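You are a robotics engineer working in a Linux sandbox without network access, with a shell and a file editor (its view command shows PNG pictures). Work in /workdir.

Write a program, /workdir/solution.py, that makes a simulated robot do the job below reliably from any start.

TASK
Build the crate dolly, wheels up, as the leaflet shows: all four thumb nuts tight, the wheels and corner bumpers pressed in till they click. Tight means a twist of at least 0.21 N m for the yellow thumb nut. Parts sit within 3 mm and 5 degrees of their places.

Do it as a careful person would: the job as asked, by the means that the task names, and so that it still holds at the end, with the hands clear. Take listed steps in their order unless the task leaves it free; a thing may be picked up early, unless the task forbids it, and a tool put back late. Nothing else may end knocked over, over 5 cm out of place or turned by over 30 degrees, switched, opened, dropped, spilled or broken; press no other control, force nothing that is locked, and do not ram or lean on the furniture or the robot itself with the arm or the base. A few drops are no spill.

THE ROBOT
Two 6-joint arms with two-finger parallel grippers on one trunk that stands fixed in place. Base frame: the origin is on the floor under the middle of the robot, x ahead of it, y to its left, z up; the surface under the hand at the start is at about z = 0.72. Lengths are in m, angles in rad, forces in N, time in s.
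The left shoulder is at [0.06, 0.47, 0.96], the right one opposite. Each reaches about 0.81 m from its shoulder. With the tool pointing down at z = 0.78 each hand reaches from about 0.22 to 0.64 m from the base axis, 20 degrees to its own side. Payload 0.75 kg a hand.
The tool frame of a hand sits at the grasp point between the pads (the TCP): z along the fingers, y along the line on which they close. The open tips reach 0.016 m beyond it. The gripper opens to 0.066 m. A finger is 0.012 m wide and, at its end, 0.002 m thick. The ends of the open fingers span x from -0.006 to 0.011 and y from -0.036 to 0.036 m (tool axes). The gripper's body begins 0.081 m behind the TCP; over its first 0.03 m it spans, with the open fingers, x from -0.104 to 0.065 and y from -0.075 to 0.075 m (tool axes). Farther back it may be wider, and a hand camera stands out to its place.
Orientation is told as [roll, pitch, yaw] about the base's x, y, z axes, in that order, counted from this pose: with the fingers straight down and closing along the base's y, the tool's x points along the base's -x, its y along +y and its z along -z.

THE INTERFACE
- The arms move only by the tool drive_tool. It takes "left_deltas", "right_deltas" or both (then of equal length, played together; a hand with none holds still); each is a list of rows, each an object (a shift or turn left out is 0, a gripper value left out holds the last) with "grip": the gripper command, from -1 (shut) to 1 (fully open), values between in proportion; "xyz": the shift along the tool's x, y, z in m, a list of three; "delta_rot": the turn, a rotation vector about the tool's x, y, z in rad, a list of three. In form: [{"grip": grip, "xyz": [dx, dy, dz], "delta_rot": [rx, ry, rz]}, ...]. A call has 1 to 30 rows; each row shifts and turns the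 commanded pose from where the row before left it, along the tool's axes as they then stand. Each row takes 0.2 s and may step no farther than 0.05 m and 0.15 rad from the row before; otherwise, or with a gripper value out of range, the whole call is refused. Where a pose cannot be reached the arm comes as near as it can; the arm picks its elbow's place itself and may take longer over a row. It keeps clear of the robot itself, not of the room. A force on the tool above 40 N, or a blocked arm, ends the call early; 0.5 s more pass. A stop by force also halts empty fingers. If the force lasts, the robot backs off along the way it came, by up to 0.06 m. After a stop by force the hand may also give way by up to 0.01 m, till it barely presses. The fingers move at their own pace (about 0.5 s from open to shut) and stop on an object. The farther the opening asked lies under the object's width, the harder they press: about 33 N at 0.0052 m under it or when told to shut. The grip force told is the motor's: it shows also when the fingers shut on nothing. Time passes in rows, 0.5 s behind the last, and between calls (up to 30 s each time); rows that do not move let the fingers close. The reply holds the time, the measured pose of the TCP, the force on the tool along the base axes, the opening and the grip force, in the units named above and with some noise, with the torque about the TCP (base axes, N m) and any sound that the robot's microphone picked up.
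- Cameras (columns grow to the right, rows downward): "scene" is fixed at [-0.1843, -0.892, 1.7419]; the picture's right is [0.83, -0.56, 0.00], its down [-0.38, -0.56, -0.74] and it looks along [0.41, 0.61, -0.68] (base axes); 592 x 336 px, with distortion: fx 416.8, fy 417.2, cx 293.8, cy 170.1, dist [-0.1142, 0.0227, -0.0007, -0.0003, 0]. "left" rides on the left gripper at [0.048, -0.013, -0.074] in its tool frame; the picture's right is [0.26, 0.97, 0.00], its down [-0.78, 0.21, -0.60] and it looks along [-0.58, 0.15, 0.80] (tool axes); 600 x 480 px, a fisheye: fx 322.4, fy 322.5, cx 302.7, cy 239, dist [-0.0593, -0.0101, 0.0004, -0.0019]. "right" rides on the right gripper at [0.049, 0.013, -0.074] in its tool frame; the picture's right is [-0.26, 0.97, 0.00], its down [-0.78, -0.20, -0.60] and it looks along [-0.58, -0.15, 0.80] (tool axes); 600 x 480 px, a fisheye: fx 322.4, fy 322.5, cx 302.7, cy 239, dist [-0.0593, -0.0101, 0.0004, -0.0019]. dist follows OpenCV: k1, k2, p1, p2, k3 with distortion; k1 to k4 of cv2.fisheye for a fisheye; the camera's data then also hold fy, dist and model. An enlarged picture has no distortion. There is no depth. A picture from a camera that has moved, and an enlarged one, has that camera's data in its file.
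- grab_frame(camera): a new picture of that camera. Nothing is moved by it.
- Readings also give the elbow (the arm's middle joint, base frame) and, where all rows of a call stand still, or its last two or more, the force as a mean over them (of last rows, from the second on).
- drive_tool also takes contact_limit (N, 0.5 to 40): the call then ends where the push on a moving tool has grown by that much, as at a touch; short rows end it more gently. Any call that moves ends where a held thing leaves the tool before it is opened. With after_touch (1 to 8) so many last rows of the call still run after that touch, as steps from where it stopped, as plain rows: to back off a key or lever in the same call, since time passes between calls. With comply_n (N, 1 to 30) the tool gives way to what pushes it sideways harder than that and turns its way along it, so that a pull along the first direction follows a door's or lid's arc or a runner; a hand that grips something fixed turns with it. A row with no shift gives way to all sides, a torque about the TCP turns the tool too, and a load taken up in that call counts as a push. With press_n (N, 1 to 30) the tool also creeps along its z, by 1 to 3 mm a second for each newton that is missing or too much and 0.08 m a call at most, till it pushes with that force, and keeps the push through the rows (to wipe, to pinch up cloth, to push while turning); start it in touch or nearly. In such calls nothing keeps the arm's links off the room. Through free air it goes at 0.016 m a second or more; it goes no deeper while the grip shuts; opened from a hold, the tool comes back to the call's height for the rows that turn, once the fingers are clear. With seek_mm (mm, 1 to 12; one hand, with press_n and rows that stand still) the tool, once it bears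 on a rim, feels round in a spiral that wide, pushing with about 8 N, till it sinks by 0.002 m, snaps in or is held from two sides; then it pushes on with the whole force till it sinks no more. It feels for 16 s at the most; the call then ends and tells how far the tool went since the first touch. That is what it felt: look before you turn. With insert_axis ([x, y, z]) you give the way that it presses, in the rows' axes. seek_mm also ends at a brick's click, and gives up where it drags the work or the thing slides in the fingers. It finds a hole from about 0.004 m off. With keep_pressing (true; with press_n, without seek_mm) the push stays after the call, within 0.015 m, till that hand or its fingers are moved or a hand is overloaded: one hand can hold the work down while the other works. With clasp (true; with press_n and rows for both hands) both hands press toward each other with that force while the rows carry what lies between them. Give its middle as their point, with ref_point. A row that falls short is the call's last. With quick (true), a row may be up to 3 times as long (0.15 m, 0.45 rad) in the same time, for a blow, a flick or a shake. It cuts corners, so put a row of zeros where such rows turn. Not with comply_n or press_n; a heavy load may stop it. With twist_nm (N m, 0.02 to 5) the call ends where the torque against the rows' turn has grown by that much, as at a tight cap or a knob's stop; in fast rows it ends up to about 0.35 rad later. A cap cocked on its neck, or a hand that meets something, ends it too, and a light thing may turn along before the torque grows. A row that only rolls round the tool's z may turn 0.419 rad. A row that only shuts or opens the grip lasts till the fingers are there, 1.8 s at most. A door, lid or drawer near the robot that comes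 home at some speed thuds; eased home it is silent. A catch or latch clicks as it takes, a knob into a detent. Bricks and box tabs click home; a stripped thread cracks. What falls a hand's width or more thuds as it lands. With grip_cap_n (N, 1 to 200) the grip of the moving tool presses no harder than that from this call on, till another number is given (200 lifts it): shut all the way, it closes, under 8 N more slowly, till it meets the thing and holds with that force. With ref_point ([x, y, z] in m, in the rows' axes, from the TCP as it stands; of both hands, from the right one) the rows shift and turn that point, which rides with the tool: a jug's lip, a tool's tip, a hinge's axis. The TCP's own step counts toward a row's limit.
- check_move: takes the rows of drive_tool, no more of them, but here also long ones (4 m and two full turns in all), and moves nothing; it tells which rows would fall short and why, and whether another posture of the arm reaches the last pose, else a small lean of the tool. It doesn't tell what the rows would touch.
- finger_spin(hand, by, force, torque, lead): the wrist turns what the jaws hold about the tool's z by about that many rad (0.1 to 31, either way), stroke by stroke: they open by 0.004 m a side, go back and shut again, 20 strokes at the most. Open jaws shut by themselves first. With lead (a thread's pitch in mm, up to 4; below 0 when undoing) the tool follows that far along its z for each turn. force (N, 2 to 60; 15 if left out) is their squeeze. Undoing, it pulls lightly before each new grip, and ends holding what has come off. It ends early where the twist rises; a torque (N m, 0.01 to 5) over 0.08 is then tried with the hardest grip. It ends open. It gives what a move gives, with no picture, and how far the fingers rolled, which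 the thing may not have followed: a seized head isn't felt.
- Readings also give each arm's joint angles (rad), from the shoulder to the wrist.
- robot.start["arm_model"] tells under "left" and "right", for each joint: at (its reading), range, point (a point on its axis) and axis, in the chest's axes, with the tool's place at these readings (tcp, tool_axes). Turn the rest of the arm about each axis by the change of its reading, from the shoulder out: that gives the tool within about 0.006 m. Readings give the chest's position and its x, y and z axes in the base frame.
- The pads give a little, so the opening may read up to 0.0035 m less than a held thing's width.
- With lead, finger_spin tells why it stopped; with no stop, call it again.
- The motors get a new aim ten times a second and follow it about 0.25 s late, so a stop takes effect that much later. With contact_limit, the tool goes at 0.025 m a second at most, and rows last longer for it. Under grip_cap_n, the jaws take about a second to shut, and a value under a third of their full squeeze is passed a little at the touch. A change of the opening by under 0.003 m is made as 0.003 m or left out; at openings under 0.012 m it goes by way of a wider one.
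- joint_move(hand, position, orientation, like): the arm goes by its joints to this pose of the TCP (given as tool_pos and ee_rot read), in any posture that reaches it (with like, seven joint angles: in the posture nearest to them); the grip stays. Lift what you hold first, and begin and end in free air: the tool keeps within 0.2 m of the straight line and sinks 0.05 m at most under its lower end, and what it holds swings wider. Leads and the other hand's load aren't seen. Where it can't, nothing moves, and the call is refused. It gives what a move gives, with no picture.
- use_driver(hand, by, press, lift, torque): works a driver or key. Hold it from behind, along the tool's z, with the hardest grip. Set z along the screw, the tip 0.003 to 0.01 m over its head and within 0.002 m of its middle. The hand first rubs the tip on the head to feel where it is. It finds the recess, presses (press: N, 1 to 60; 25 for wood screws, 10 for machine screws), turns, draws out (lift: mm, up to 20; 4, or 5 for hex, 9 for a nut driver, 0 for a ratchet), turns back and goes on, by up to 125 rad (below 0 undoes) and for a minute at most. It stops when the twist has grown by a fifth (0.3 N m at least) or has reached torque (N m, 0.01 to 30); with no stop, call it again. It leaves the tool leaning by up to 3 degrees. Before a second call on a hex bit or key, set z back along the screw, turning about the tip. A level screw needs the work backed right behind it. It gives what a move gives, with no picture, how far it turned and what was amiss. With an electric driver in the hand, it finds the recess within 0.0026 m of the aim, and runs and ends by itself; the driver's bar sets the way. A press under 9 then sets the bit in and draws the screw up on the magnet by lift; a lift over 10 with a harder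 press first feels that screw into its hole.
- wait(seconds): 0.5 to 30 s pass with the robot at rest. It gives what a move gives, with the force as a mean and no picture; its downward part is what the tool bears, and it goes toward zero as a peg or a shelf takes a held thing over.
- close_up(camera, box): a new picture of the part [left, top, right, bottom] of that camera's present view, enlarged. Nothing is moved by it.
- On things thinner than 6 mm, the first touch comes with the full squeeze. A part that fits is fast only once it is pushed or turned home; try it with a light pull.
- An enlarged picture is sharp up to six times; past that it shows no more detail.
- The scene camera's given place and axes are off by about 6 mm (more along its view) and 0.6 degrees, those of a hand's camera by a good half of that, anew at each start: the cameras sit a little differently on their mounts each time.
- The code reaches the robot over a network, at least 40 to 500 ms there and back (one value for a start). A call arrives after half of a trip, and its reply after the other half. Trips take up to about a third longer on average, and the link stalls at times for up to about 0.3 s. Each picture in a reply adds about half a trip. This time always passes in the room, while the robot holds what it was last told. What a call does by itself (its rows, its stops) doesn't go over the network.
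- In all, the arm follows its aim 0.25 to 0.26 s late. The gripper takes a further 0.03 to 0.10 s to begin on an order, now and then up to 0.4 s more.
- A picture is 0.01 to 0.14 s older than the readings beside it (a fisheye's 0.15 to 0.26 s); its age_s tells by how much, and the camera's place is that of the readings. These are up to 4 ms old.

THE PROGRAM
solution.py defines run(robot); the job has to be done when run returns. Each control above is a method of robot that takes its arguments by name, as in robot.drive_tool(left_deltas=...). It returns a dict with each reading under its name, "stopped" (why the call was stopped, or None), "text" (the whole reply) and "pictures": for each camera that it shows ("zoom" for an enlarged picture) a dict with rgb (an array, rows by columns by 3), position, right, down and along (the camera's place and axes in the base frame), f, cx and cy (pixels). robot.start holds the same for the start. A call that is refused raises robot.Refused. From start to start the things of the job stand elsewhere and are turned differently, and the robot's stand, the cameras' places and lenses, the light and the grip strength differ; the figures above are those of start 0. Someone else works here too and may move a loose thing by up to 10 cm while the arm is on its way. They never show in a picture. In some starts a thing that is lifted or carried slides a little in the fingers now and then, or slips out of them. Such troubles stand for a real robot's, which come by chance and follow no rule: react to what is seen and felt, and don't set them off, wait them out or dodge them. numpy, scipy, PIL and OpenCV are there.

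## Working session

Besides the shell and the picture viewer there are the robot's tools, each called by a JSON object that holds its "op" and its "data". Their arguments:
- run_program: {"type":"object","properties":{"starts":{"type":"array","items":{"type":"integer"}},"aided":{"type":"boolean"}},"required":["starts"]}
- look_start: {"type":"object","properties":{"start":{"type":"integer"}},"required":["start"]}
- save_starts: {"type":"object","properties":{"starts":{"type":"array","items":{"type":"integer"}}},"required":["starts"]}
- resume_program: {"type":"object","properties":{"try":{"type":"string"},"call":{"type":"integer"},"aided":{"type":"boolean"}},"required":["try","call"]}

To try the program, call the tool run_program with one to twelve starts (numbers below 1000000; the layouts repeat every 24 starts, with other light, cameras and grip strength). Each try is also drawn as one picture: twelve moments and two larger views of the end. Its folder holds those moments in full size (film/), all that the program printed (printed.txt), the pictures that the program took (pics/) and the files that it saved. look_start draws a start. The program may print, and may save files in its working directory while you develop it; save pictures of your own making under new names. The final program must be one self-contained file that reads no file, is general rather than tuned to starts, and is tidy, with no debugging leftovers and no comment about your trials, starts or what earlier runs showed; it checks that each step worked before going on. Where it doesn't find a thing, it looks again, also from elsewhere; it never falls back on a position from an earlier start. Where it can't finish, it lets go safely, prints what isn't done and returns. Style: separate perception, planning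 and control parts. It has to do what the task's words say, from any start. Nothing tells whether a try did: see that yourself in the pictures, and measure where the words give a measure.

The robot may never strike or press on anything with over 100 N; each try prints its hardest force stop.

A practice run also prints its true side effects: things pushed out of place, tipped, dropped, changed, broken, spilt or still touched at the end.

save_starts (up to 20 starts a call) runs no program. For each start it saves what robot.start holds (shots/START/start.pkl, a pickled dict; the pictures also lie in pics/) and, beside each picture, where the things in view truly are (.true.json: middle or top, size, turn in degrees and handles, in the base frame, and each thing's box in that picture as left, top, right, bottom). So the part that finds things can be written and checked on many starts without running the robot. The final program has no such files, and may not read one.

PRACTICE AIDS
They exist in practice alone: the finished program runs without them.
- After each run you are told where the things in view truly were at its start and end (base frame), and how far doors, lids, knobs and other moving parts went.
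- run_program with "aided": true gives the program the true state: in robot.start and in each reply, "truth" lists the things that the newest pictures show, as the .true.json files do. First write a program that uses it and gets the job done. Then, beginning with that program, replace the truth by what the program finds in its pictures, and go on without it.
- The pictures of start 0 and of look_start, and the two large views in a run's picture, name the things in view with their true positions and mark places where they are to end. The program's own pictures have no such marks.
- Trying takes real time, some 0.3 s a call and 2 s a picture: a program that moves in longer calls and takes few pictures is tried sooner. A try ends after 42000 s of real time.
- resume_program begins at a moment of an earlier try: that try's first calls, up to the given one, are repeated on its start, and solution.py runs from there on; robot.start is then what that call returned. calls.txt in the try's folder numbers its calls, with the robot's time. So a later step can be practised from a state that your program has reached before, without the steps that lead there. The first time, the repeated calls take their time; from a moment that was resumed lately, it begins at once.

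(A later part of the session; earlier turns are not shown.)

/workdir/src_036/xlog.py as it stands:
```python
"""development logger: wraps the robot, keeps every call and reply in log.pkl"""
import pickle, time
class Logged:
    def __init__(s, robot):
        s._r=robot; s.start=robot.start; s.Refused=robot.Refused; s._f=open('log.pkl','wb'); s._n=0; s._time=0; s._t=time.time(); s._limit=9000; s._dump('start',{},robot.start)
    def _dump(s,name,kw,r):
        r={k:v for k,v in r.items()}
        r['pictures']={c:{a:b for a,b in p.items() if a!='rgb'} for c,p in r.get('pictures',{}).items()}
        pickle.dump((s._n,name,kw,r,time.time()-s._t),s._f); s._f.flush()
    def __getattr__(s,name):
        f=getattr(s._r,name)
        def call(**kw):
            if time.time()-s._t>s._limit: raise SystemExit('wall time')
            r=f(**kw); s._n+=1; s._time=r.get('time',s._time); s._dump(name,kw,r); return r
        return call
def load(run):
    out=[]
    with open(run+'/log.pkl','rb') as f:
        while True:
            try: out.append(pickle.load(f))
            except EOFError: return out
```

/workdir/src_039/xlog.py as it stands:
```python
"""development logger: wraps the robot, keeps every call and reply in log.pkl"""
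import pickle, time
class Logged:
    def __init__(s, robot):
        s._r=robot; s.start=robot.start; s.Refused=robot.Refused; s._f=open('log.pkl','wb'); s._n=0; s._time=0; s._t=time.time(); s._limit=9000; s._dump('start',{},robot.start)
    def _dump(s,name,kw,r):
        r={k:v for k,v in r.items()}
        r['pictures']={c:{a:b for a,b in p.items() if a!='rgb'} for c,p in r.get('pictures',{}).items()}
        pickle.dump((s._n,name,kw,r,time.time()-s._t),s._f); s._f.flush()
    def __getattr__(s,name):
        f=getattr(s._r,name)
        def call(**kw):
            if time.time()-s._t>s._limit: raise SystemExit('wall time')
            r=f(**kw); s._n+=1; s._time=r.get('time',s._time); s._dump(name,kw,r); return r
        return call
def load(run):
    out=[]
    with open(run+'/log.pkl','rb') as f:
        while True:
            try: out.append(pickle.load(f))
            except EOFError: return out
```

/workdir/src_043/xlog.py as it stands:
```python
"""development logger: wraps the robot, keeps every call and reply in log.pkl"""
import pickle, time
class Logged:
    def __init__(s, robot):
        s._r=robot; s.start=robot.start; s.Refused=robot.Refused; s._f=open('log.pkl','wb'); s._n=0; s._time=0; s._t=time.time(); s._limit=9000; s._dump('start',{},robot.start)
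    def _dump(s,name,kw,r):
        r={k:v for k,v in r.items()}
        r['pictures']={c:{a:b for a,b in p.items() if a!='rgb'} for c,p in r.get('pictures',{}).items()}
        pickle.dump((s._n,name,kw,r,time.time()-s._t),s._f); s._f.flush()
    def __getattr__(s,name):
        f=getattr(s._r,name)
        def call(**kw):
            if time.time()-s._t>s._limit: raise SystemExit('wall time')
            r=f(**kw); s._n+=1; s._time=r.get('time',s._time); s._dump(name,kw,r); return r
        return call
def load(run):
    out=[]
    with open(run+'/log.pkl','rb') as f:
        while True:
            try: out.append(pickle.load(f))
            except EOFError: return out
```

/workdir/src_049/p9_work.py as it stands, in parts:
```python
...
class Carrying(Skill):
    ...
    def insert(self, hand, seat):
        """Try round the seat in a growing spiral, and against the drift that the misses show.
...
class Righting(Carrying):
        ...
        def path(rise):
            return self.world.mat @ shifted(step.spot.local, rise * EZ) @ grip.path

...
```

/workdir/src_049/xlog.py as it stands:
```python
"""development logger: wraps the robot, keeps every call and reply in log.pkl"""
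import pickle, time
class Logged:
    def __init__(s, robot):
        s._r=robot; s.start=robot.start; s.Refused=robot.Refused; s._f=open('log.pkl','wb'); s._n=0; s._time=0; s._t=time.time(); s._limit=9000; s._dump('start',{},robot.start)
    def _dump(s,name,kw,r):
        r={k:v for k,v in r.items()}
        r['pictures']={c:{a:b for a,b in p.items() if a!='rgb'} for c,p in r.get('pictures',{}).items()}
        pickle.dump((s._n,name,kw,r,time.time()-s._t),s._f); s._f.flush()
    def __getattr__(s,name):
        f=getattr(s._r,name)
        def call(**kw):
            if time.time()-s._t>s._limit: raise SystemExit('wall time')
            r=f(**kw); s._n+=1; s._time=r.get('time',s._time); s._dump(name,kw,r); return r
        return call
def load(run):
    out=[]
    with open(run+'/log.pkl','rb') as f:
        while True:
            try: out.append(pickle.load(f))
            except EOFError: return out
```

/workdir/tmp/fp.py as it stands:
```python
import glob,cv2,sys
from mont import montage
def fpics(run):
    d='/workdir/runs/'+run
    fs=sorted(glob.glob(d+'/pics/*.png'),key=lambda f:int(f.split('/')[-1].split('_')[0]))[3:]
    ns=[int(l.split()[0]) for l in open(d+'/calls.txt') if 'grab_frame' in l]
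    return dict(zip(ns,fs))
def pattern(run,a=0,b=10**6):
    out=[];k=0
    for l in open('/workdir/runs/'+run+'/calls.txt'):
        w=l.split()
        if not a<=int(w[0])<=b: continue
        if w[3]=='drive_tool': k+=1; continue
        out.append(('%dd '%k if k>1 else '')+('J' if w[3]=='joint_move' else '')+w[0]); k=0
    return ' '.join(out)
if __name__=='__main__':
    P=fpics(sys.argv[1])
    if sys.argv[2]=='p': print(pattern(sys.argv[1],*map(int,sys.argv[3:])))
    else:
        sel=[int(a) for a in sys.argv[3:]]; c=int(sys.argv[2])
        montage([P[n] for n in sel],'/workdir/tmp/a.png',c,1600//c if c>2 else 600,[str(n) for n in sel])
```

View /workdir/tmp/b.png

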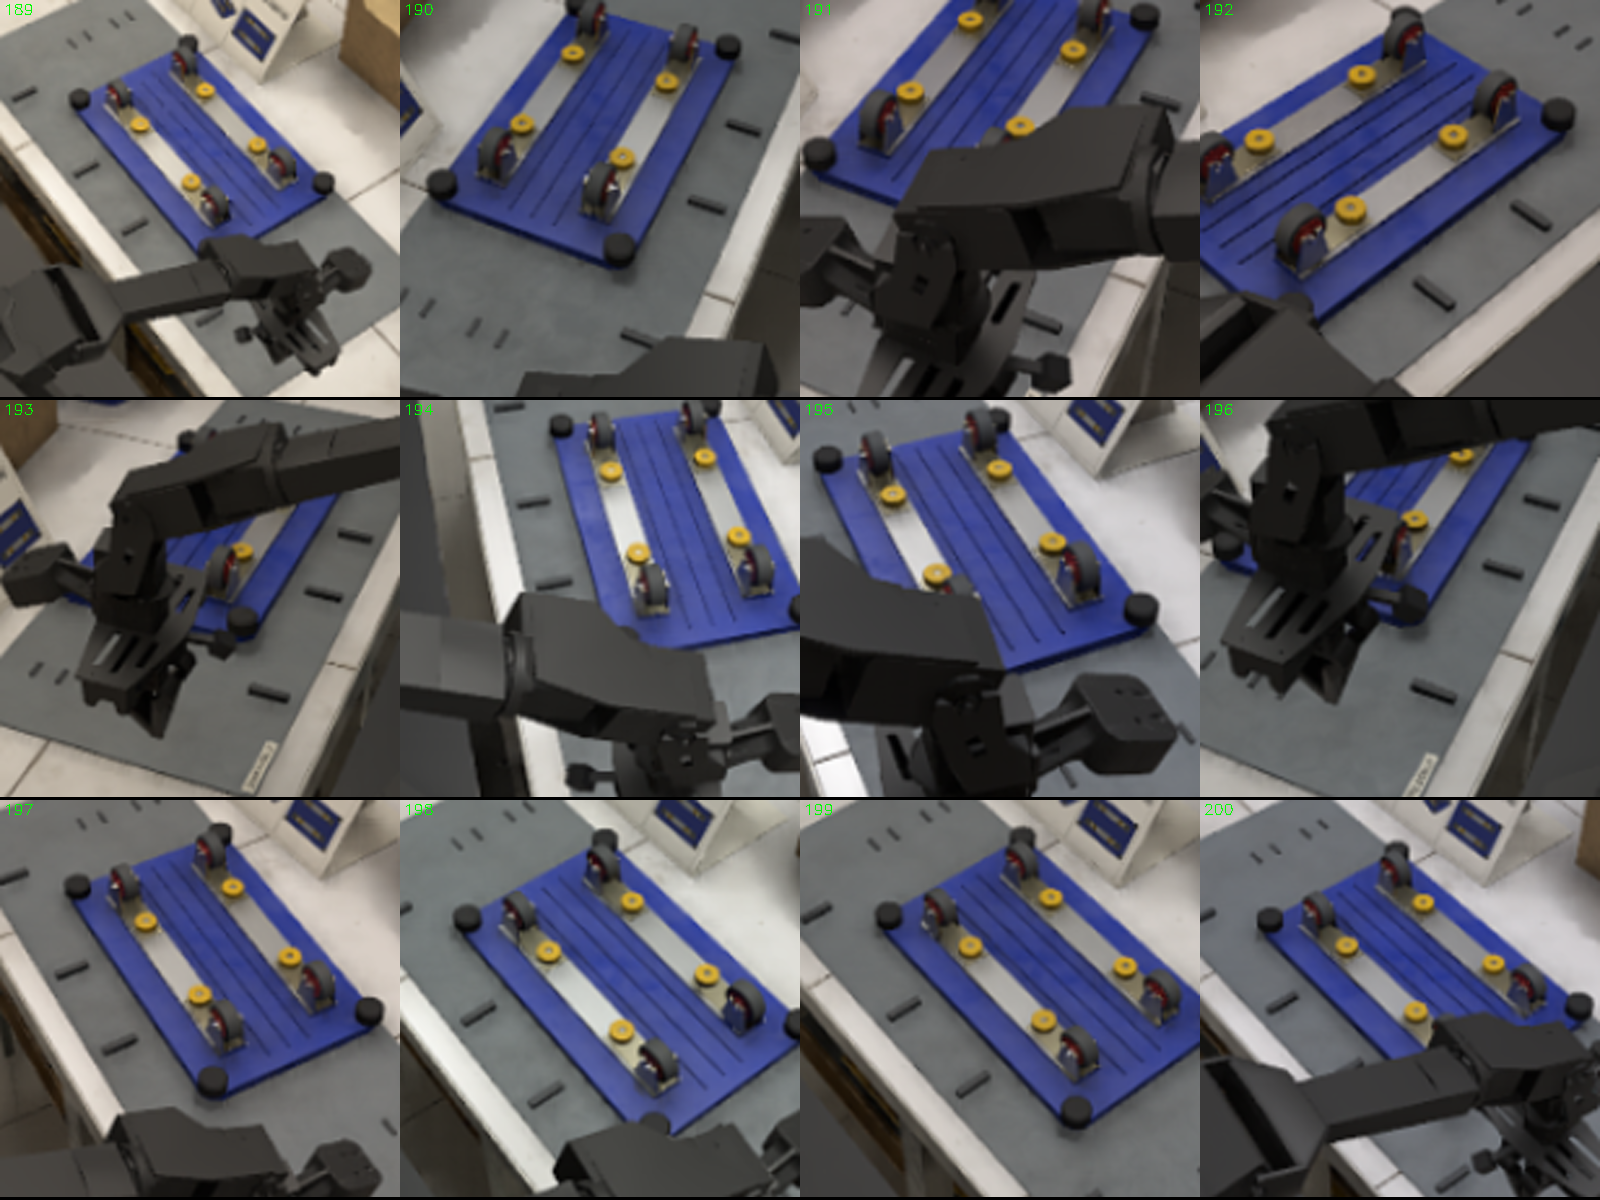

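```bash
cd /workdir/tmp; python3 fp.py 049_start197 4 1255 1257 1264 1267 1270 1284 1286 1291 1293 1313 1315 1326 1327 1329 1332 1337; sed -n 1284,1345p ../runs/049_start197/calls.txt | tr '\n' ';'; sed -n '/^class Pressing/,$p' ../src/p9_work.py
```

```text
1284 2010.7 s grab_frame;1285 2012.7 s drive_tool;1286 2012.8 s grab_frame;1287 2014.2 s drive_tool;1288 2015.8 s drive_tool;1289 2016.8 s drive_tool;1290 2020.4 s drive_tool;1291 2020.5 s grab_frame;1292 2022.4 s drive_tool;1293 2022.5 s grab_frame;1294 2023.9 s drive_tool;1295 2025.5 s drive_tool;1296 2026.5 s drive_tool;1297 2027.4 s drive_tool;1298 2028.6 s drive_tool;1299 2031.6 s drive_tool;1300 2037.4 s drive_tool;1301 2038.8 s drive_tool;1302 2041.5 s drive_tool;1303 2042.3 s joint_move;1304 2043.1 s joint_move;1305 2044.6 s drive_tool;1306 2046.0 s drive_tool;1307 2046.8 s joint_move;1308 2048.3 s drive_tool;1309 2049.1 s joint_move;1310 2053.3 s drive_tool;1311 2056.9 s drive_tool;1312 2057.9 s drive_tool;1313 2058.0 s grab_frame;1314 2059.6 s drive_tool;1315 2059.7 s grab_frame;1316 2060.9 s drive_tool;1317 2061.9 s drive_tool;1318 2062.9 s drive_tool;1319 2064.5 s drive_tool;1320 2065.4 s drive_tool;1321 2066.5 s drive_tool;1322 2067.4 s drive_tool;1323 2069.2 s drive_tool;1324 2070.8 s drive_tool;1325 2076.3 s drive_tool;1326 2076.4 s grab_frame;1327 2078.2 s grab_frame;1328 2083.1 s drive_tool;1329 2083.2 s grab_frame;1330 2089.5 s drive_tool;1331 2093.7 s drive_tool;1332 2093.8 s grab_frame;1333 2096.9 s drive_tool;1334 2097.7 s joint_move;1335 2101.9 s drive_tool;1336 2107.3 s drive_tool;1337 2107.4 s grab_frame;1338 2109.4 s drive_tool;1339 2110.4 s drive_tool;1340 2111.4 s drive_tool;1341 2112.4 s drive_tool;1342 2114.0 s drive_tool;1343 2115.4 s drive_tool;1344 2117.2 s drive_tool;1345 2117.2 s grab_frame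;class Pressing(Skill):
    """Presses a wheel or a bumper home with the fingertips till it clicks."""

    FORCES = (10, 17, 23, 28, 32, 36)
    MOST_FORCE, MOST_PRESSES = 33, 3

    def run(self, step):
        hand, seat = step.hand, step.seat

        def goal(rise):
            return self.world.deck @ pose(seat.local[:3, 3] + rise * EZ) @ step.tool

        hand.grip(PRESS_OPENINGS[seat.kind])
        self.mover.hover(hand, goal(20 * MM))
        rise = seat.misfit(self.verify(hand, seat, 0.0))[1]
        hand.settle(goal(max(5 * MM, rise + 2 * MM)), within=1 * MM, weights=(1, 1, 0.4), tries=4)
        clicked_before = self.rig.heard_click()
        hand.move(goal(0), step=0.003, free=False)
        for force in self.FORCES:
            hand.follow([goal(0)], free=False, force=-force * self.world.deck[:3, 2], point=(TIP_MIDDLE, 0, TIP))
            note("  press", force, hand.force, hand.torque, "miss", hand.miss(goal(0), (TIP_MIDDLE, 0, TIP)) * 1000, int(self.rig.clicked))  #D
            if self.rig.clicked or hand.force[2] > self.MOST_FORCE:
                break
        try:
            hand.move(goal(0), step=0.01, free=False)
            self.mover.rise(hand, 25 * MM)
        finally:
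            seat.done = self.rig.heard_click() or clicked_before
            self.touched_deck(hard=True)
        if not seat.done:
            seat.silent_presses += 1
            seat.done = seat.silent_presses >= self.MOST_PRESSES
            raise Trouble(f"the {seat} has not clicked")


class Shifting(Skill):
    """Moves the deck with both hands by its near pegs, with that edge raised over the blocks."""

    TILT, ASKEW = 0.11, 2.2 * MM

    def run(self, step):
        """The move that takes the deck home is made anew if it leaves a corner out of place."""
        pegs = np.array([(sx * PEG_X, sy * PEG_Y, 0) for sx, sy in CORNERS])
        for _ in range(3):
            self.shift(step)
            misses = carry(self.world.deck, pegs) - carry(self.world.mat @ DECK_HOME, pegs)
            if step.station != HOME or np.linalg.norm(misses[:, :2], axis=1).max() < self.ASKEW:
                return

    def shift(self, step):
        world, hands = self.world, list(self.rig.hands.values())
        for hand in hands:
            self.mover.park(hand)
        for hand in hands:
            self.reach_peg(hand, step.pitch)
        self.rig.drive({hand: [] for hand in hands}, 0, 0)
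        note("  pegs", [hand.width * 1000 for hand in hands])  #D
        holds = {hand: inverse(world.deck) @ hand.tool for hand in hands}
        start = self.station(holds)
        try:
            if not all(map(self.holds_peg, hands)):
                raise Trouble("the fingers did not close on the pegs")
            self.lead(holds, lifted_deck(start, self.TILT), 0.004)
            self.lead(holds, lifted_deck(step.station, self.TILT), 0.006)
            self.lead(holds, lifted_deck(2 * np.array(step.station) - self.station(holds), self.TILT), 0.002)
        except Stopped:
            self.rig.belief.frames["deck"] = world.mat @ lifted_deck(self.station(holds), self.TILT)
            raise
        finally:
            self.set_down(holds)

    def station(self, holds):
        """Where the deck is on the mat, by the hands that hold it."""
        decks = [inverse(self.world.mat) @ hand.tool @ inverse(hold) for hand, hold in holds.items()]
        return np.mean(decks, axis=0)[:2, 3]

    def lead(self, holds, local, step):
        frames = line(self.world.deck, self.world.mat @ local, step, 0.012)
        self.rig.belief.frames["deck"] = frames[-1]
        self.rig.drive({hand: hand.aims([frame @ hold for frame in frames]) for hand, hold in holds.items()})
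        note("  lead", self.station(holds) * 1000, [(hand.miss(frames[-1] @ hold) * 1000, hand.force) for hand, hold in holds.items()])  #D

    def set_down(self, holds):
        bearers = {hand: hold for hand, hold in holds.items() if self.holds_peg(hand)}
        station = self.station(bearers or holds)
        resting = resting_deck(station)
        if bearers:
            self.lead(bearers, twisted(resting, np.r_[0, 0, -1 * MM, 0, 0, 0]), 0.004)
        self.rig.drive({hand: [hand.relaxed()] for hand in holds}, 1, PEG_OPENING)
        self.rig.belief.place("deck", self.world.mat @ resting, spreads(3, 1, 0.012, 0.01))
        for hand in holds:
            self.mover.rise(hand, 50 * MM)
        for hand in holds:
            self.sight.look_at_deck(hand)
        note("  deck at", twist_between(resting, inverse(self.world.mat) @ self.world.deck) * 1000, "from", station * 1000)  #D
```

View /workdir/tmp/a.png

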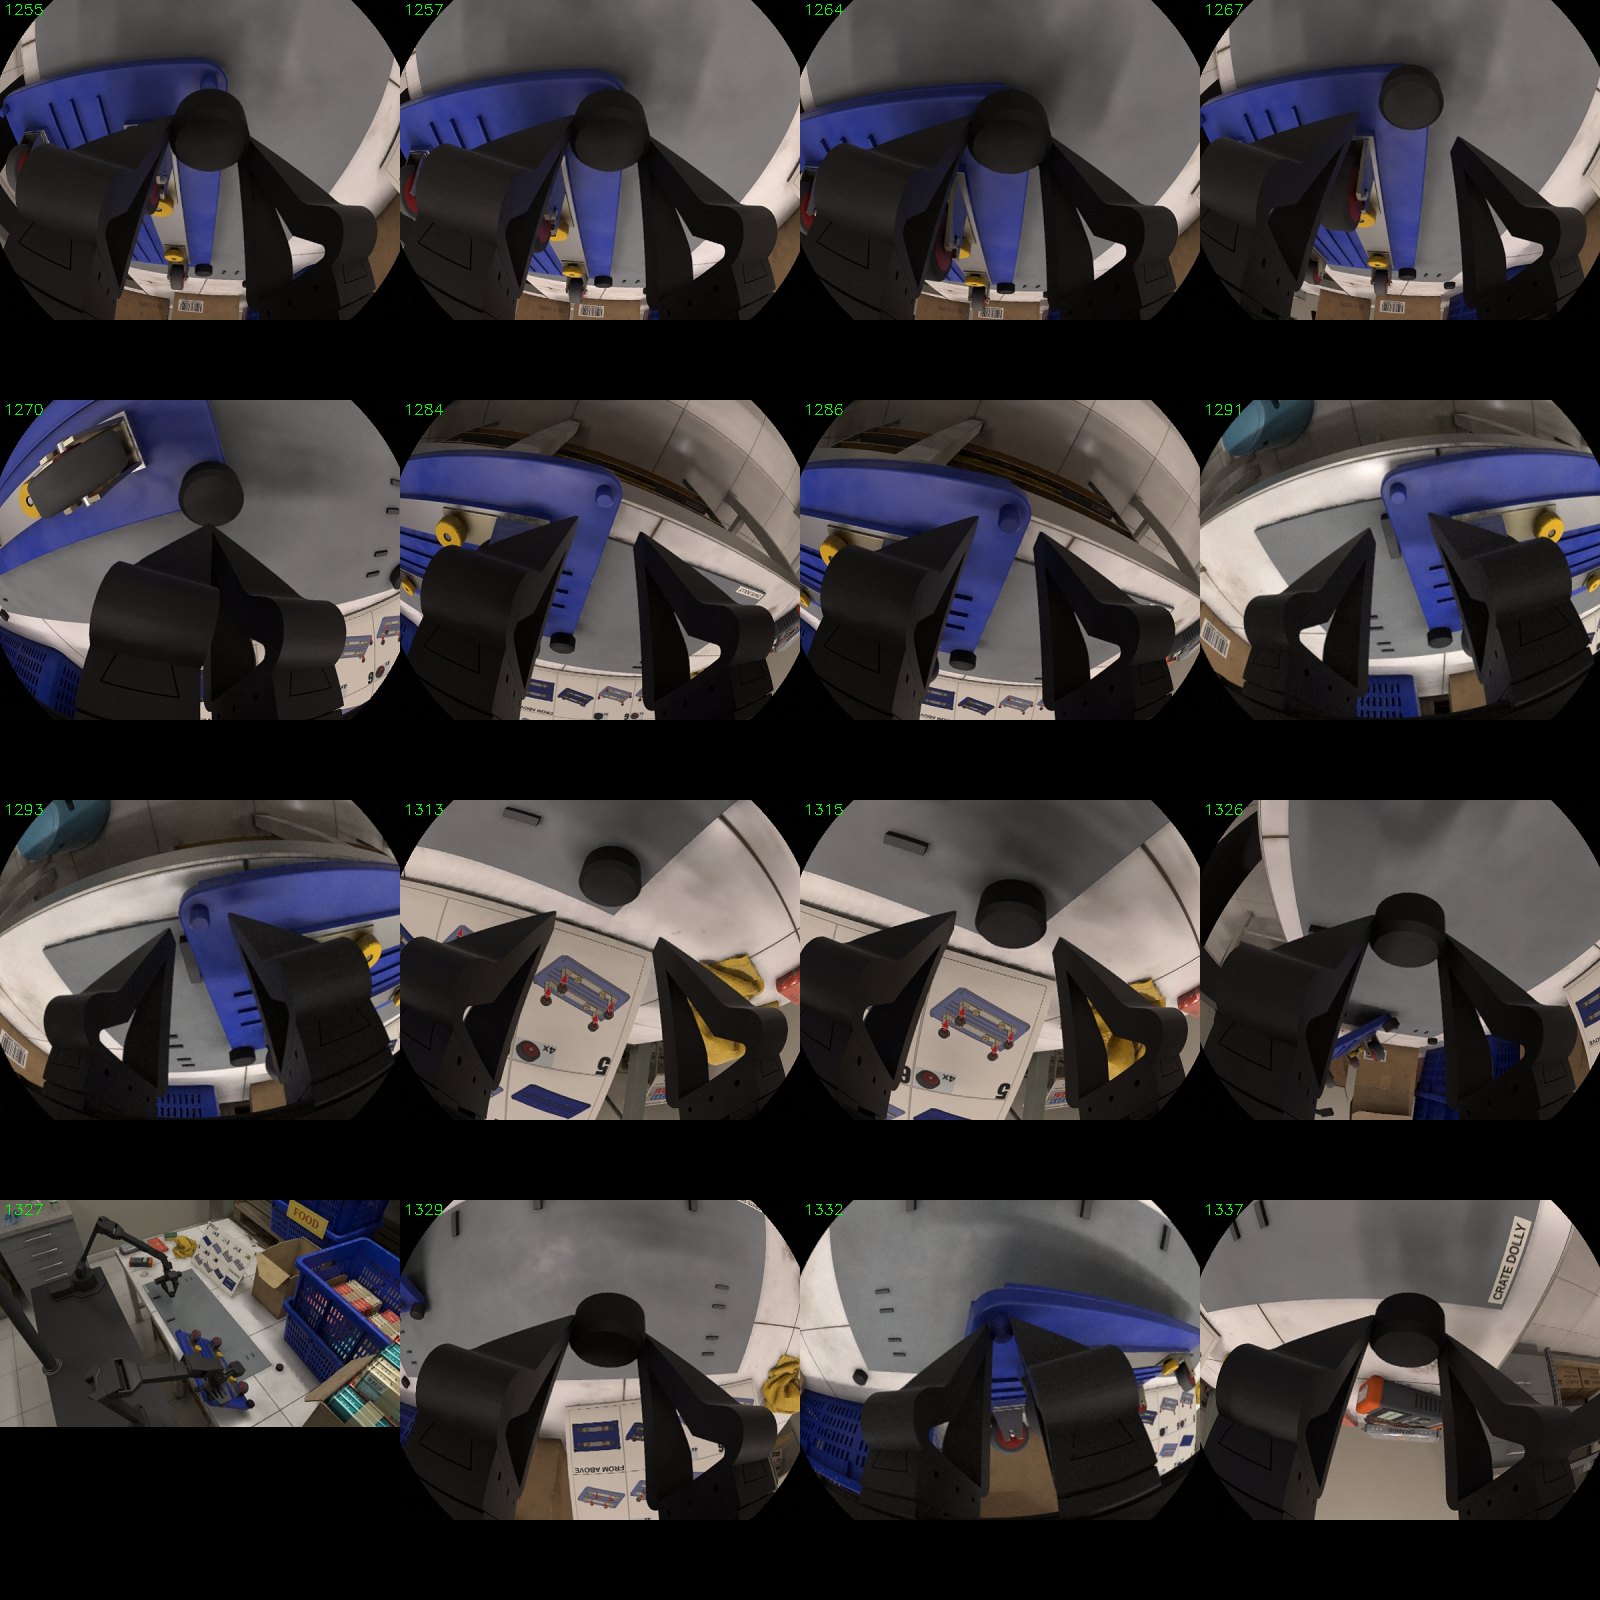

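```bash
cd /workdir/tmp; python3 fp.py 049_start197 4 1345 1349 1351 1353 1355 1361 1367 1385 1387 1396 1398 1411 1412 1416 1438 1439; cd ..; python3 - <<'E'
import re,glob,numpy as np
rows=[]
for f in sorted(glob.glob('runs/03[0-9]*/x.txt')):
    L=[l for l in open(f) if '  lead ' in l]
    s=int(f.split('start')[1].split('/')[0])
    for k in range(0,len(L)-3,4):
        out=[];m=0
        for l in L[k:k+4]:
            a=[np.array(re.split(r'[ ,]+',x.strip()),float) for x in re.findall(r'\[([-0-9., e]+)\]',l)]
            if len(a)<5: continue
            m=max(m,np.linalg.norm(a[2]),np.linalg.norm(a[4])); out.append('L%s R%s'%(a[2].round().astype(int),a[4].round().astype(int)))
        rows.append((m,f[5:17],s%24,a[0],' | '.join(out),a[1][:3],a[3][:3]))
rows.sort(key=lambda r:-r[0]); print(len(rows),np.percentile([r[0] for r in rows],[50,75,90,95,100]))
for r in rows[:14]: print('%.0f'%r[0],*r[1:])
E
sed -n '/^class Screwing/,/^class Pressing/p' src/p9_work.py; sed -n 1,58p src/p5_hand.py
```

```text
122 [17.97536092 19.61498089 21.7153145  22.37525065 27.52707758]
28 033_start123 3 [-94.2 -23.1] L[-2  2 14] R[-5 -5 27] | L[-1 -1 -8] R[-5 -3 -9] | L[ 6 -9 -9] R[  7  10 -11] | L[ 6 -8 -8] R[  8  11 -12] [-1.1  1.7  3.5] [ 0.3 -0.6  3.4]
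28 037_start157 13 [39.8  2. ] L[-13  12  -1] R[-8 -1 -3] | L[ 17 -19 -11] R[ 10   5 -14] | L[ 17 -18 -10] R[ 10   4 -14] | L[  9 -10  -3] R[-3  0 24] [ 0.7 -1.2 -0.1] [ 5.1 -1.3  0.2]
25 037_start163 19 [39.3  2.7] L[-9  8 -5] R[-11  -4  -1] | L[ 17 -14 -12] R[ 11   7 -11] | L[-9  8 -4] R[ 11   7 -13] | L[11 -9 -5] R[-6 -3 18] [-0.2 -1.2 -0.3] [ 2.9 -0.8  0.1]
24 037_start154 10 [38.5  1.2] L[-16  14   0] R[ -7  -1 -10] | L[-9 10  0] R[  8   4 -10] | L[-17  17   1] R[  7   5 -12] | L[ 14 -16  -7] R[-3  0 14] [-0.  -0.2  0.3] [2.4 0.  0.1]
24 034_start130 10 [42.1  0.6] L[  0  -1 -12] R[ -1   2 -12] | L[-16  16   0] R[-10  -5  -6] | L[-17  17  -1] R[-11  -6  -6] | L[ 10 -10  -1] R[4 2 6] [-1.5 -2.  -1.7] [ 0.3 -1.4 -1.6]
23 033_start125 5 [-136.9  -20. ] L[ -2  -1 -14] R[  4   4 -12] | L[  9 -12 -16] R[ 7  9 -8] | L[  8 -13 -17] R[ 8 10 -7] | L[ 0 -1  6] R[ 0  1 10] [ 1.9 -1.7  1.3] [ 0.4 -1.4 -0.4]
22 037_start157 13 [41.5 -0.7] L[-13  12   3] R[ -8  -2 -10] | L[-12  14   4] R[ 13   6 -17] | L[ 9 -8 -7] R[ 14   6 -16] | L[ 8 -9 -1] R[ 0 -2 18] [ 2.4 -0.4  1.3] [1.2 0.4 0.1]
22 037_start161 17 [41.5  1.2] L[  4  -5 -16] R[ -1   0 -11] | L[ 11 -11 -13] R[ 12   9 -14] | L[ 12 -12 -14] R[ 10   8 -11] | L[ 0  0 10] R[-3 -3 20] [ 0.1 -1.2  0.3] [ 1.7 -1.5 -0.1]
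22 037_start161 17 [-50.2  23.5] L[  0  -1 -10] R[  1   0 -12] | L[  8 -10 -11] R[ 7 10 -9] | L[  5  -8 -11] R[ 7  9 -9] | L[-1 -1 13] R[-4 -3 22] [ 2.1 -1.6 -0.5] [ 1.4 -1.2 -1.5]
22 033_start127 7 [-71.5 -56. ] L[  3  -2 -14] R[ -3   0 -12] | L[-8  8 -6] R[ 8 10 -2] | L[-8  8 -4] R[ 9  9 -2] | L[-2  0 15] R[-2 -3 22] [ 1.3  0.3 -1.4] [-1.8  0.5 -4.4]
22 037_start154 10 [-96.   21.8] L[-16  15   2] R[-7 -2 -7] | L[  9 -12  -9] R[  8   6 -12] | L[ 10 -12 -10] R[  8   5 -11] | L[ 2 -2  8] R[1 2 4] [2.8 0.8 0.8] [0.6 0.4 0.6]
22 037_start154 10 [42.4  0.9] L[-8 14 -2] R[  1   1 -16] | L[-16  14  -1] R[-12  -5  -4] | L[-16  15  -3] R[-13  -4  -2] | L[ 12 -12  -2] R[3 1 9] [ 0.  -1.1 -0.6] [-0.4 -1.1 -0.8]
22 037_start144 0 [-51.4  11.2] L[  1  -3 -11] R[ -1   0 -10] | L[  7 -11 -11] R[  8   9 -10] | L[  6 -10  -9] R[  7   9 -10] | L[-4  1 19] R[-3 -1 22] [ 2.9  0.8 -1.4] [ 1.7 -1.4 -2.2]
21 037_start162 18 [38.7 -0.2] L[-8  2 -5] R[-13 -11  -3] | L[-13   5  -6] R[-14 -11   0] | L[-12   4  -5] R[-15 -11   0] | L[ 6 -4  0] R[16 12 -7] [ 1.9  0.3 -0.1] [-0.5  0.4 -0.5]
class Screwing(Skill):
    """Runs a nut down with the wrist, stroke by stroke, till the wrist feels it grow tight."""

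    PITCH, WIDTH, OPENING, UNSURE = 1.25 * MM, 28.5 * MM, 42 * MM, 2.2 * MM
    ROLL, LONG_STEP, SHORT_STEP = 2.7, 0.3, 0.08
    SEATED = 0.2
    TIGHT = {1: 0.48, 2: 0.41, 4: 0.36, 7: 0.31}
    steadied, roll = False, 0.0

    def run(self, step):
        hand, seat = step.hand, step.seat
        hand.grip(self.OPENING)
        self.mover.hover(hand, self.tool(hand, seat, -self.ROLL, HOVER))
        with self.steadying(hand.other, step.peg_pitch):
            self.run_home(hand, seat)

    @contextmanager
    def steadying(self, helper, pitch):
        """Meanwhile the other hand keeps the deck from turning, if it can get at a peg."""
        self.steadied = False
        if pitch is not None:
            self.reach_peg(helper, pitch)
            helper.grip(0)
            self.steadied = self.holds_peg(helper)
            note("  steadied", helper.width * 1000, helper.force)  #D
            self.touched_deck()
        try:
            yield
        finally:
            if pitch is not None:
                note("  helper", helper.width * 1000, helper.force, helper.miss(self.world.deck @ peg_hold(helper, pitch)) * 1000)  #D
                helper.release(PEG_OPENING)
                self.mover.rise(helper, 35 * MM)
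                self.touched_deck()

    def run_home(self, hand, seat):
        self.measure(hand, seat)
        hand.move(self.tool(hand, seat, -self.ROLL, 14 * MM), step=0.01)
        height, stalls = self.measure(hand, seat), 0
        hand.settle(self.tool(hand, seat, -self.ROLL, 12 * MM), within=1.5 * MM, weights=(1, 1, 0.4), tries=3)
        hand.move(self.tool(hand, seat, -self.ROLL), step=0.004)
        while stalls < 3 and not self.stroke(hand, seat, height):
            if strain(hand.chain, self.tool(hand, seat, 0.0), 1 * MM) == np.inf:
                self.mover.rise(hand, 35 * MM)
                raise Trouble("the deck has crept out of reach")
            hand.settle(self.tool(hand, seat, self.roll), within=2.5 * MM, turn_within=0.2, tries=2)
            hand.follow(self.turning(hand, seat, self.roll, -self.ROLL), quick=True)
            before, height = height, self.measure(hand, seat)
            stalls += before - height < 0.25 * self.PITCH
        self.mover.rise(hand, 35 * MM)
        seat.leeway += 0.5 * MM
        if stalls == 3 or self.measure(hand, seat) > 1.8 * MM + seat.leeway:
            seat.part.twists = []
            raise Trouble(f"the {seat} does not run home")
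        seat.done = True

    def measure(self, hand, seat):
        """How far the nut still is above its seat."""
        local = self.verify(hand, seat, seat.misfit(seat.part.local)[1])
        seat.part.local = shifted(seat.local, max(0, seat.misfit(local)[1]) * EZ)
        return seat.misfit(local)[1]

    def tool(self, hand, seat, roll, rise=0.0):
        """The tool round the nut, with the last joint at this angle."""
        frame = self.world.deck @ shifted(seat.part.local, rise * EZ)
        return frame @ spinning_pose((hand.chain.solve(frame @ spinning_pose(0))[5] - roll) / DEG)

    def turning(self, hand, seat, start, end, sink=0.0):
        shares = np.linspace(0, 1, math.ceil(abs(end - start) / 0.4) + 1)[1:]
        return [self.tool(hand, seat, start + share * (end - start), -sink * share) for share in shares]

    def holds_nut(self, hand, seat):
        miss = hand.miss(self.tool(hand, seat, self.roll))
        return abs(hand.width - self.WIDTH) < 1.7 * MM and np.linalg.norm(miss[:3]) < 5 * MM

    def stroke(self, hand, seat, height):
        """Grip the nut and turn it, at one go as far as it is sure to run free; tells whether it is tight."""
        free = np.clip((height - self.UNSURE) / self.PITCH * 2 * math.pi - self.ROLL, -self.ROLL, self.ROLL)
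        hand.settle(self.tool(hand, seat, -self.ROLL), within=0.9 * MM, turn_within=0.015, tries=3)
        hand.grip(0)
        note("  on nut", hand.width * 1000, hand.miss(self.tool(hand, seat, -self.ROLL)) * 1000)  #D
        self.roll = -self.ROLL
        try:
            if not self.holds_nut(hand, seat):
                note("  BAD GRIP")  #D
                return False
            if free > -self.ROLL:
                hand.follow(self.turning(hand, seat, -self.ROLL, free, 1 * MM), free=False, force=-2 * EZ, quick=True)
                note("  free", free, hand.miss(self.tool(hand, seat, free)) * 1000, hand.force, -hand.torque[2] * -1)  #D
            self.roll = free
            return self.tighten(hand, seat)
        finally:
            hand.release(self.OPENING)
            self.touched_deck(hard=free < self.ROLL and not self.steadied)

    def tighten(self, hand, seat):
        """Turn on by feel till the stroke ends or the pads slip; tells whether the nut is tight.

        The hand bears down on a deck that is not held.
        """
        twists, deck, turned = seat.part.twists, self.world.deck, 0.0
        step, width = self.SHORT_STEP, hand.width
        while self.roll < self.ROLL:
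            self.roll = min(self.roll + step, self.ROLL)
            weight = 4 if self.steadied else 10 + 8 * ramp(turned, 0.01, 0.05)
            hand.follow([self.tool(hand, seat, self.roll, -1 * MM)], free=False, force=-weight * EZ)
            twists.append(-hand.torque @ hand.tool[:3, 2])
            note("  turn %.2f lag %.0f twist %.2f" % (self.roll, (hand.goal - hand.q)[5] * 1000, twists[-1]), hand.force, hand.width * 1000, hand.miss(self.tool(hand, seat, self.roll))[:3] * 1000)  #D
            if twists[-1] > self.SEATED and not self.steadied:
                self.touched_deck()
                self.rig.belief.loosen_about("deck", self.world.frame(seat.part)[:3, 3], 0.3 * step)
                self.sight.look_at_deck(hand)
                turned = -twist_between(deck, self.world.deck)[5]
                note("  turned", turned * 1000)  #D
            if self.is_tight(twists, turned):
                return True
            if hand.width < width - 1.3 * MM:
                note("  SLIPPED")  #D
                return False
            step = self.SHORT_STEP if max(twists[-2:]) > self.SEATED else self.LONG_STEP
        return False

    def is_tight(self, twists, turned):
        """By the hardest twists felt, or by the deck's going round with the nut."""
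        return (any(np.greater(twists, twist).sum() >= count for count, twist in self.TIGHT.items())
                or turned > 0.06 and max(twists) > 0.39 - 0.7 * turned)


class Pressing(Skill):
from p0_base import *
from p2_kin import *
from p1b_kit import *
from p4_belief import *
# ======================================================================
# Control: the arms
# ======================================================================

SIDES = ("left", "right")
FULL_SQUEEZE = 200


class Trouble(Exception):
    """A step did not go as it should."""


class Stopped(Trouble):
    """The robot ended a move by itself."""


def read_pose(reply, side):
    axes = Rotation.from_euler("xyz", reply[side + "_ee_rot"]).as_matrix() @ DOWN
    return pose(reply[side + "_tool_pos"], axes)


class Hand:
    """One arm. Poses are true ones; the commands lead them by the joints' sag and friction."""

    SAG = np.array([[0, -2.5, 0, 0, 1.5, 0], [0, -28, -9, 0, 0, 0]]) * 1e-3
    BAND = np.array([[2, 1.5, 5.5, 2, 2, 1.5], [0, 16.5, 0, 0, 0, 0]]) * 1e-3
    MOST_TRIM = np.array([[35, 35, 35, 35, 35, 35], [3, 9, 4, 3, 3, 3]]) * 1e-3
    REVERSAL = 1.2e-3
    STRETCHING = unit(np.array([0.0, 1, -2, 0, 1, 0]))
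    STIFFNESS = np.array([43, 265, 227, 10.4, 37, 10.4]) * 1.5

    def __init__(self, rig, side):
        self.rig, self.side = rig, side
        self.chain = rig.belief.chains[side]
        self.command = read_pose(rig.robot.start, side)
        self.way = np.zeros(6)
        self.trim, self.drift = np.zeros((2, 6)), np.zeros(3)
        self.mount = self.given_mount = None
        self.load, self.held_width, self.parked = None, 0.0, False
        self.read(rig.robot.start)
        self.goal = self.q

    def read(self, reply):
        self.note(read_pose(reply, self.side))
        self.joints = reply[self.side + "_joint angles"]
        self.width = reply[self.side + "_width"]
        self.squeeze = reply[self.side + "_finger_force"]
        self.force = np.array(reply[self.side + "_contact_force"])
        self.torque = np.array(reply[self.side + "_torque"])

    def note(self, reading):
        self.q = self.chain.solve(reading)
        self.rig.belief.follow(self.side, self.q)
```

View /workdir/tmp/a.png

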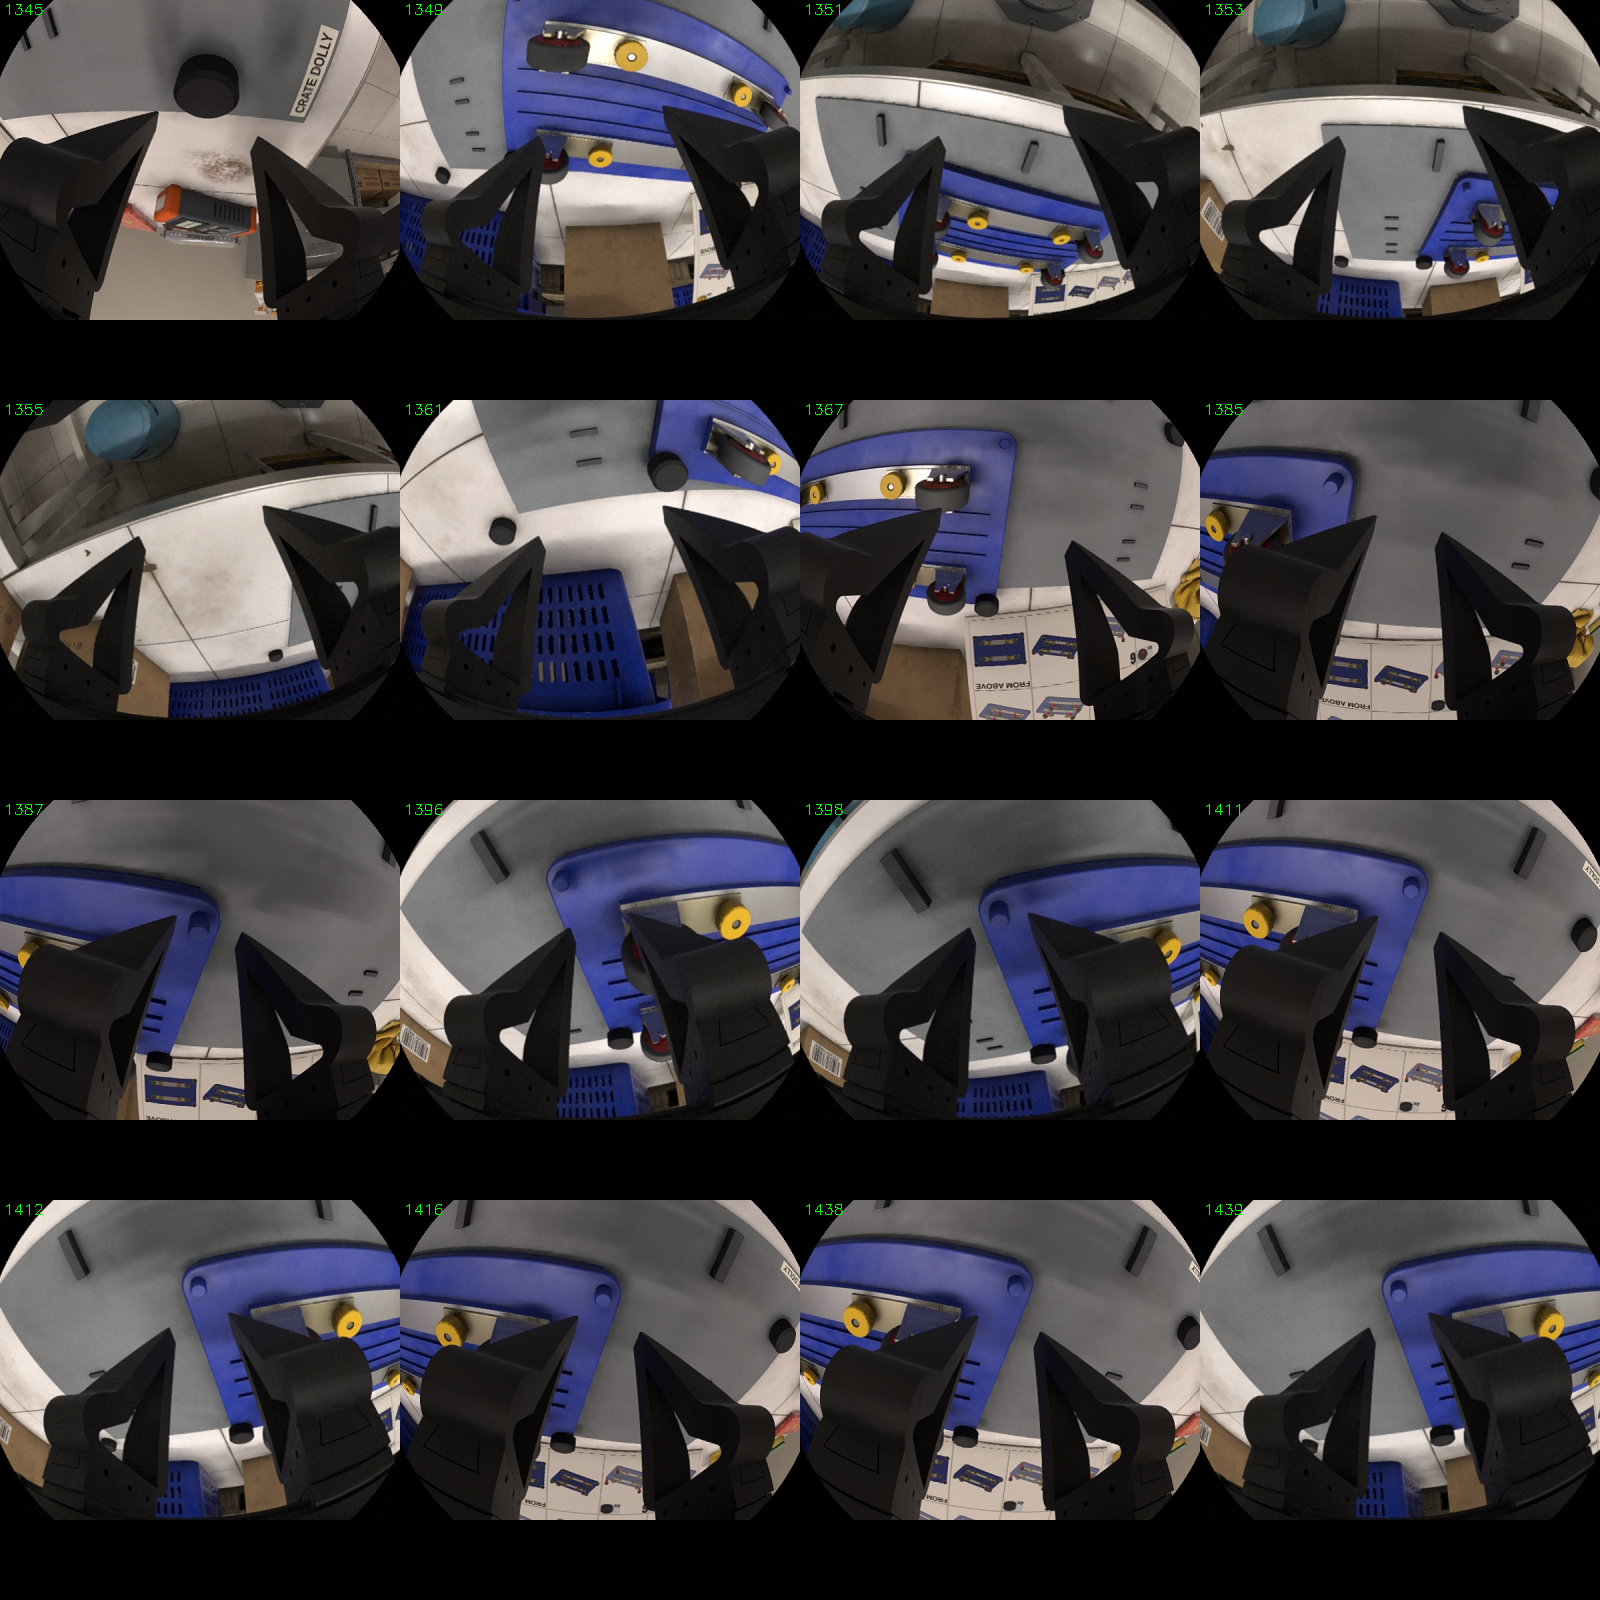

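```bash
cd /workdir/tmp; cat t_fake.py; cat t_fake_retry.py | head -40; timeout 60 python3 - <<'E'
import sys,glob,numpy as np
sys.path.insert(0,'/workdir/src')
from xlog import load
op=[];sh=[]
for d in sorted(glob.glob('/workdir/runs/037*'))+sorted(glob.glob('/workdir/runs/034*')):
    g={'left':1,'right':1}
    for n,name,kw,r,t in load(d):
        for s in g:
            for row in kw.get(s+'_deltas',[]): g[s]=row.get('grip',g[s])
            if s+'_width' in r:
                (op if g[s]>-1 else sh).append((r[s+'_finger_force'],r[s+'_width']*1000,d[-3:],n))
print(len(op),sorted(op)[-8:])
w=np.array([x[1] for x in sh]); print(np.histogram(w,[-1,.3,.6,1,1.5,2,3,5,8,14,70]))
E
```

```text
"""smoke test of the control code with an ideal arm and no pictures"""
import sys; sys.path.insert(0,'/workdir/src')
import t_plan, devlog
from t_plan import *
from p10_job import *
import p10_job
class Refused(Exception): pass
class Robot:
    Refused=Refused
    def __init__(s,start):
        s.start=start; s.cmd={k:read_pose(start,k) for k in SIDES}; s.w={k:.066 for k in SIDES}; s._n=0; s._time=0; s.heard=None; s.spun={}; s.tw=0
    def reply(s):
        r=dict(s.start,stopped=None,text='',heard=s.heard,time=s._time); s.heard=None; s._n+=1
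        for k in SIDES:
            h=s.job.rig.hands[k]; T=h.chain.forward(h.chain.solve(s.cmd[k])-h.lead(h.goal)) if s.moved.get(k) else h.chain.forward(h.q)
            r[k+'_tool_pos']=T[:3,3]; r[k+'_ee_rot']=Rotation.from_matrix(T[:3,:3]@DOWN).as_euler('xyz'); r[k+'_width']=s.w[k]; r[k+'_finger_force']=33.
            r[k+'_torque']=-s.tw*T[:3,2]; r[k+'_contact_force']=[0,0,0]
        return r
    def joint_move(s,hand,position,orientation,like):
        s.cmd[hand]=pose(position,Rotation.from_euler('xyz',orientation).as_matrix()@DOWN); s.moved={hand:1}; return s.reply()
    def drive_tool(s,quick=False,**kw):
        s.moved={}; st=s.step
        for k in SIDES:
            rows=kw.get(k+'_deltas')
            if not rows: continue
            assert 1<=len(rows)<=30; s.moved[k]=1
            for row in rows:
                x,r=np.array(row.get('xyz',[0,0,0.])),np.array(row.get('delta_rot',[0,0,0.]))
                assert np.linalg.norm(x)<=.05 and np.linalg.norm(r)<=(.45 if quick else .15),row
                s.cmd[k]=s.cmd[k]@pose(x,turn(r))
                if isinstance(st,Fasten) and st.seat.kind=='nut' and s.w[k]<.03 and k==st.hand.side:
                    s.spun[st.seat]=s.spun.get(st.seat,0)+r[2]; s.tw=max(0,s.spun[st.seat]-37.7)*.75
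                if 'grip' in row:
                    assert -1<=row['grip']<=1; s.w[k]=(row['grip']+1)/2*.066; s.tw=0
                    if row['grip']==-1: s.w[k]=st.grip.width-.001 if isinstance(st,Carry) else .011 if isinstance(st,Shift) or k!=st.hand.side else .0285 if st.seat.kind=='nut' else 0
        s._time+=.2*len(rows or kw.get('left_deltas'))+.8
        if sys._getframe(4).f_locals.get('force',0).__class__ is int and sys._getframe(4).f_locals.get('force',0)>20: s.heard='snap'
        return s.reply()
def go(lay):
    rig,w=setup(lay); R=Robot(rig.robot.start); job=Job(R); R.job=job; R.step=None
    job.rig.belief.frames.update(rig.belief.frames); job.world.parts=w.parts
    for n in('mat','deck'): job.rig.belief.loosen(n,spreads(1,1,.001,.001))
    S=job.sight; S.look=S.look_at_deck=lambda hand:(setattr(R,'_n',R._n+1),setattr(R,'_time',R._time+.5)); S.locate=lambda v,p,w:(w==3 and R.step.spot and job.world.put(p,job.world.carrier_frame(R.step.spot.carrier)@R.step.spot.local),True)[1]; S.locate_load=lambda *a:True
    def refit(view,part,spread,frame=None):
        if part.kind=='nut': frame=job.world.deck@shifted(part.seat.local,max(0,7.5-R.spun.get(part.seat,0)/6.283*1.25)*MM*EZ)
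        return frame,.6
    S.refit=refit; job.find_missing=lambda:False
    old=job.skill_for
    def sf(step): R.step=step; return old(step)
    job.skill_for=sf; p10_job.checkpoint=lambda j:None
    devlog.S.f=open('fake.txt','w'); devlog.S.robot=R
    for h in job.rig.hands.values(): h.restart()
    job.build(); job.finish(); job.report(); print(lay,'calls',R._n,'time %.0f'%R._time,'troubles',job.troubles)
for a in sys.argv[1:]: go(int(a))
import sys; sys.path.insert(0,'/workdir/src')
import p9_work, collections, runpy
cnt=collections.Counter(); old=p9_work.Carrying.line_up; peek=p9_work.Carrying.look_past_brace
def line_up(s,hand,goal,seat):
    cnt[seat]+=1
    return old(s,hand,goal,seat) and (seat.kind!='brace' or cnt[seat]>(12 if seat.name=='far' else 4))
def lp(s,hand,goal,seat):
    peek(s,hand,goal,seat); print('peeked',seat)
p9_work.Carrying.line_up=line_up; p9_work.Carrying.look_past_brace=lp
pd=p9_work.Carrying.put_down
def put_down(s,hand,spot):
    part=hand.load; pd(s,hand,spot); print('put down',part.kind,'z %.1f'%(part.local[2,3]*1000),'spot z %.1f'%(spot.local[2,3]*1000)); part.local=spot.local
p9_work.Carrying.put_down=put_down
runpy.run_path('t_fake.py',run_name='__main__')
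28818 [(2.4, 56.0, '138', 197), (2.5, 22.700000000000003, '163', 936), (2.5, 23.599999999999998, '158', 1031), (2.9, 22.700000000000003, '163', 937), (3.5, 23.2, '134', 1089), (3.8, 24.0, '158', 1032), (4.0, 23.400000000000002, '134', 1090), (4.6, 24.1, '158', 1033)]
(array([ 2691,     0,     0,     0,     0,     0,     0,     0,  8293,
       10486]), array([-1. ,  0.3,  0.6,  1. ,  1.5,  2. ,  3. ,  5. ,  8. , 14. , 70. ]))
```

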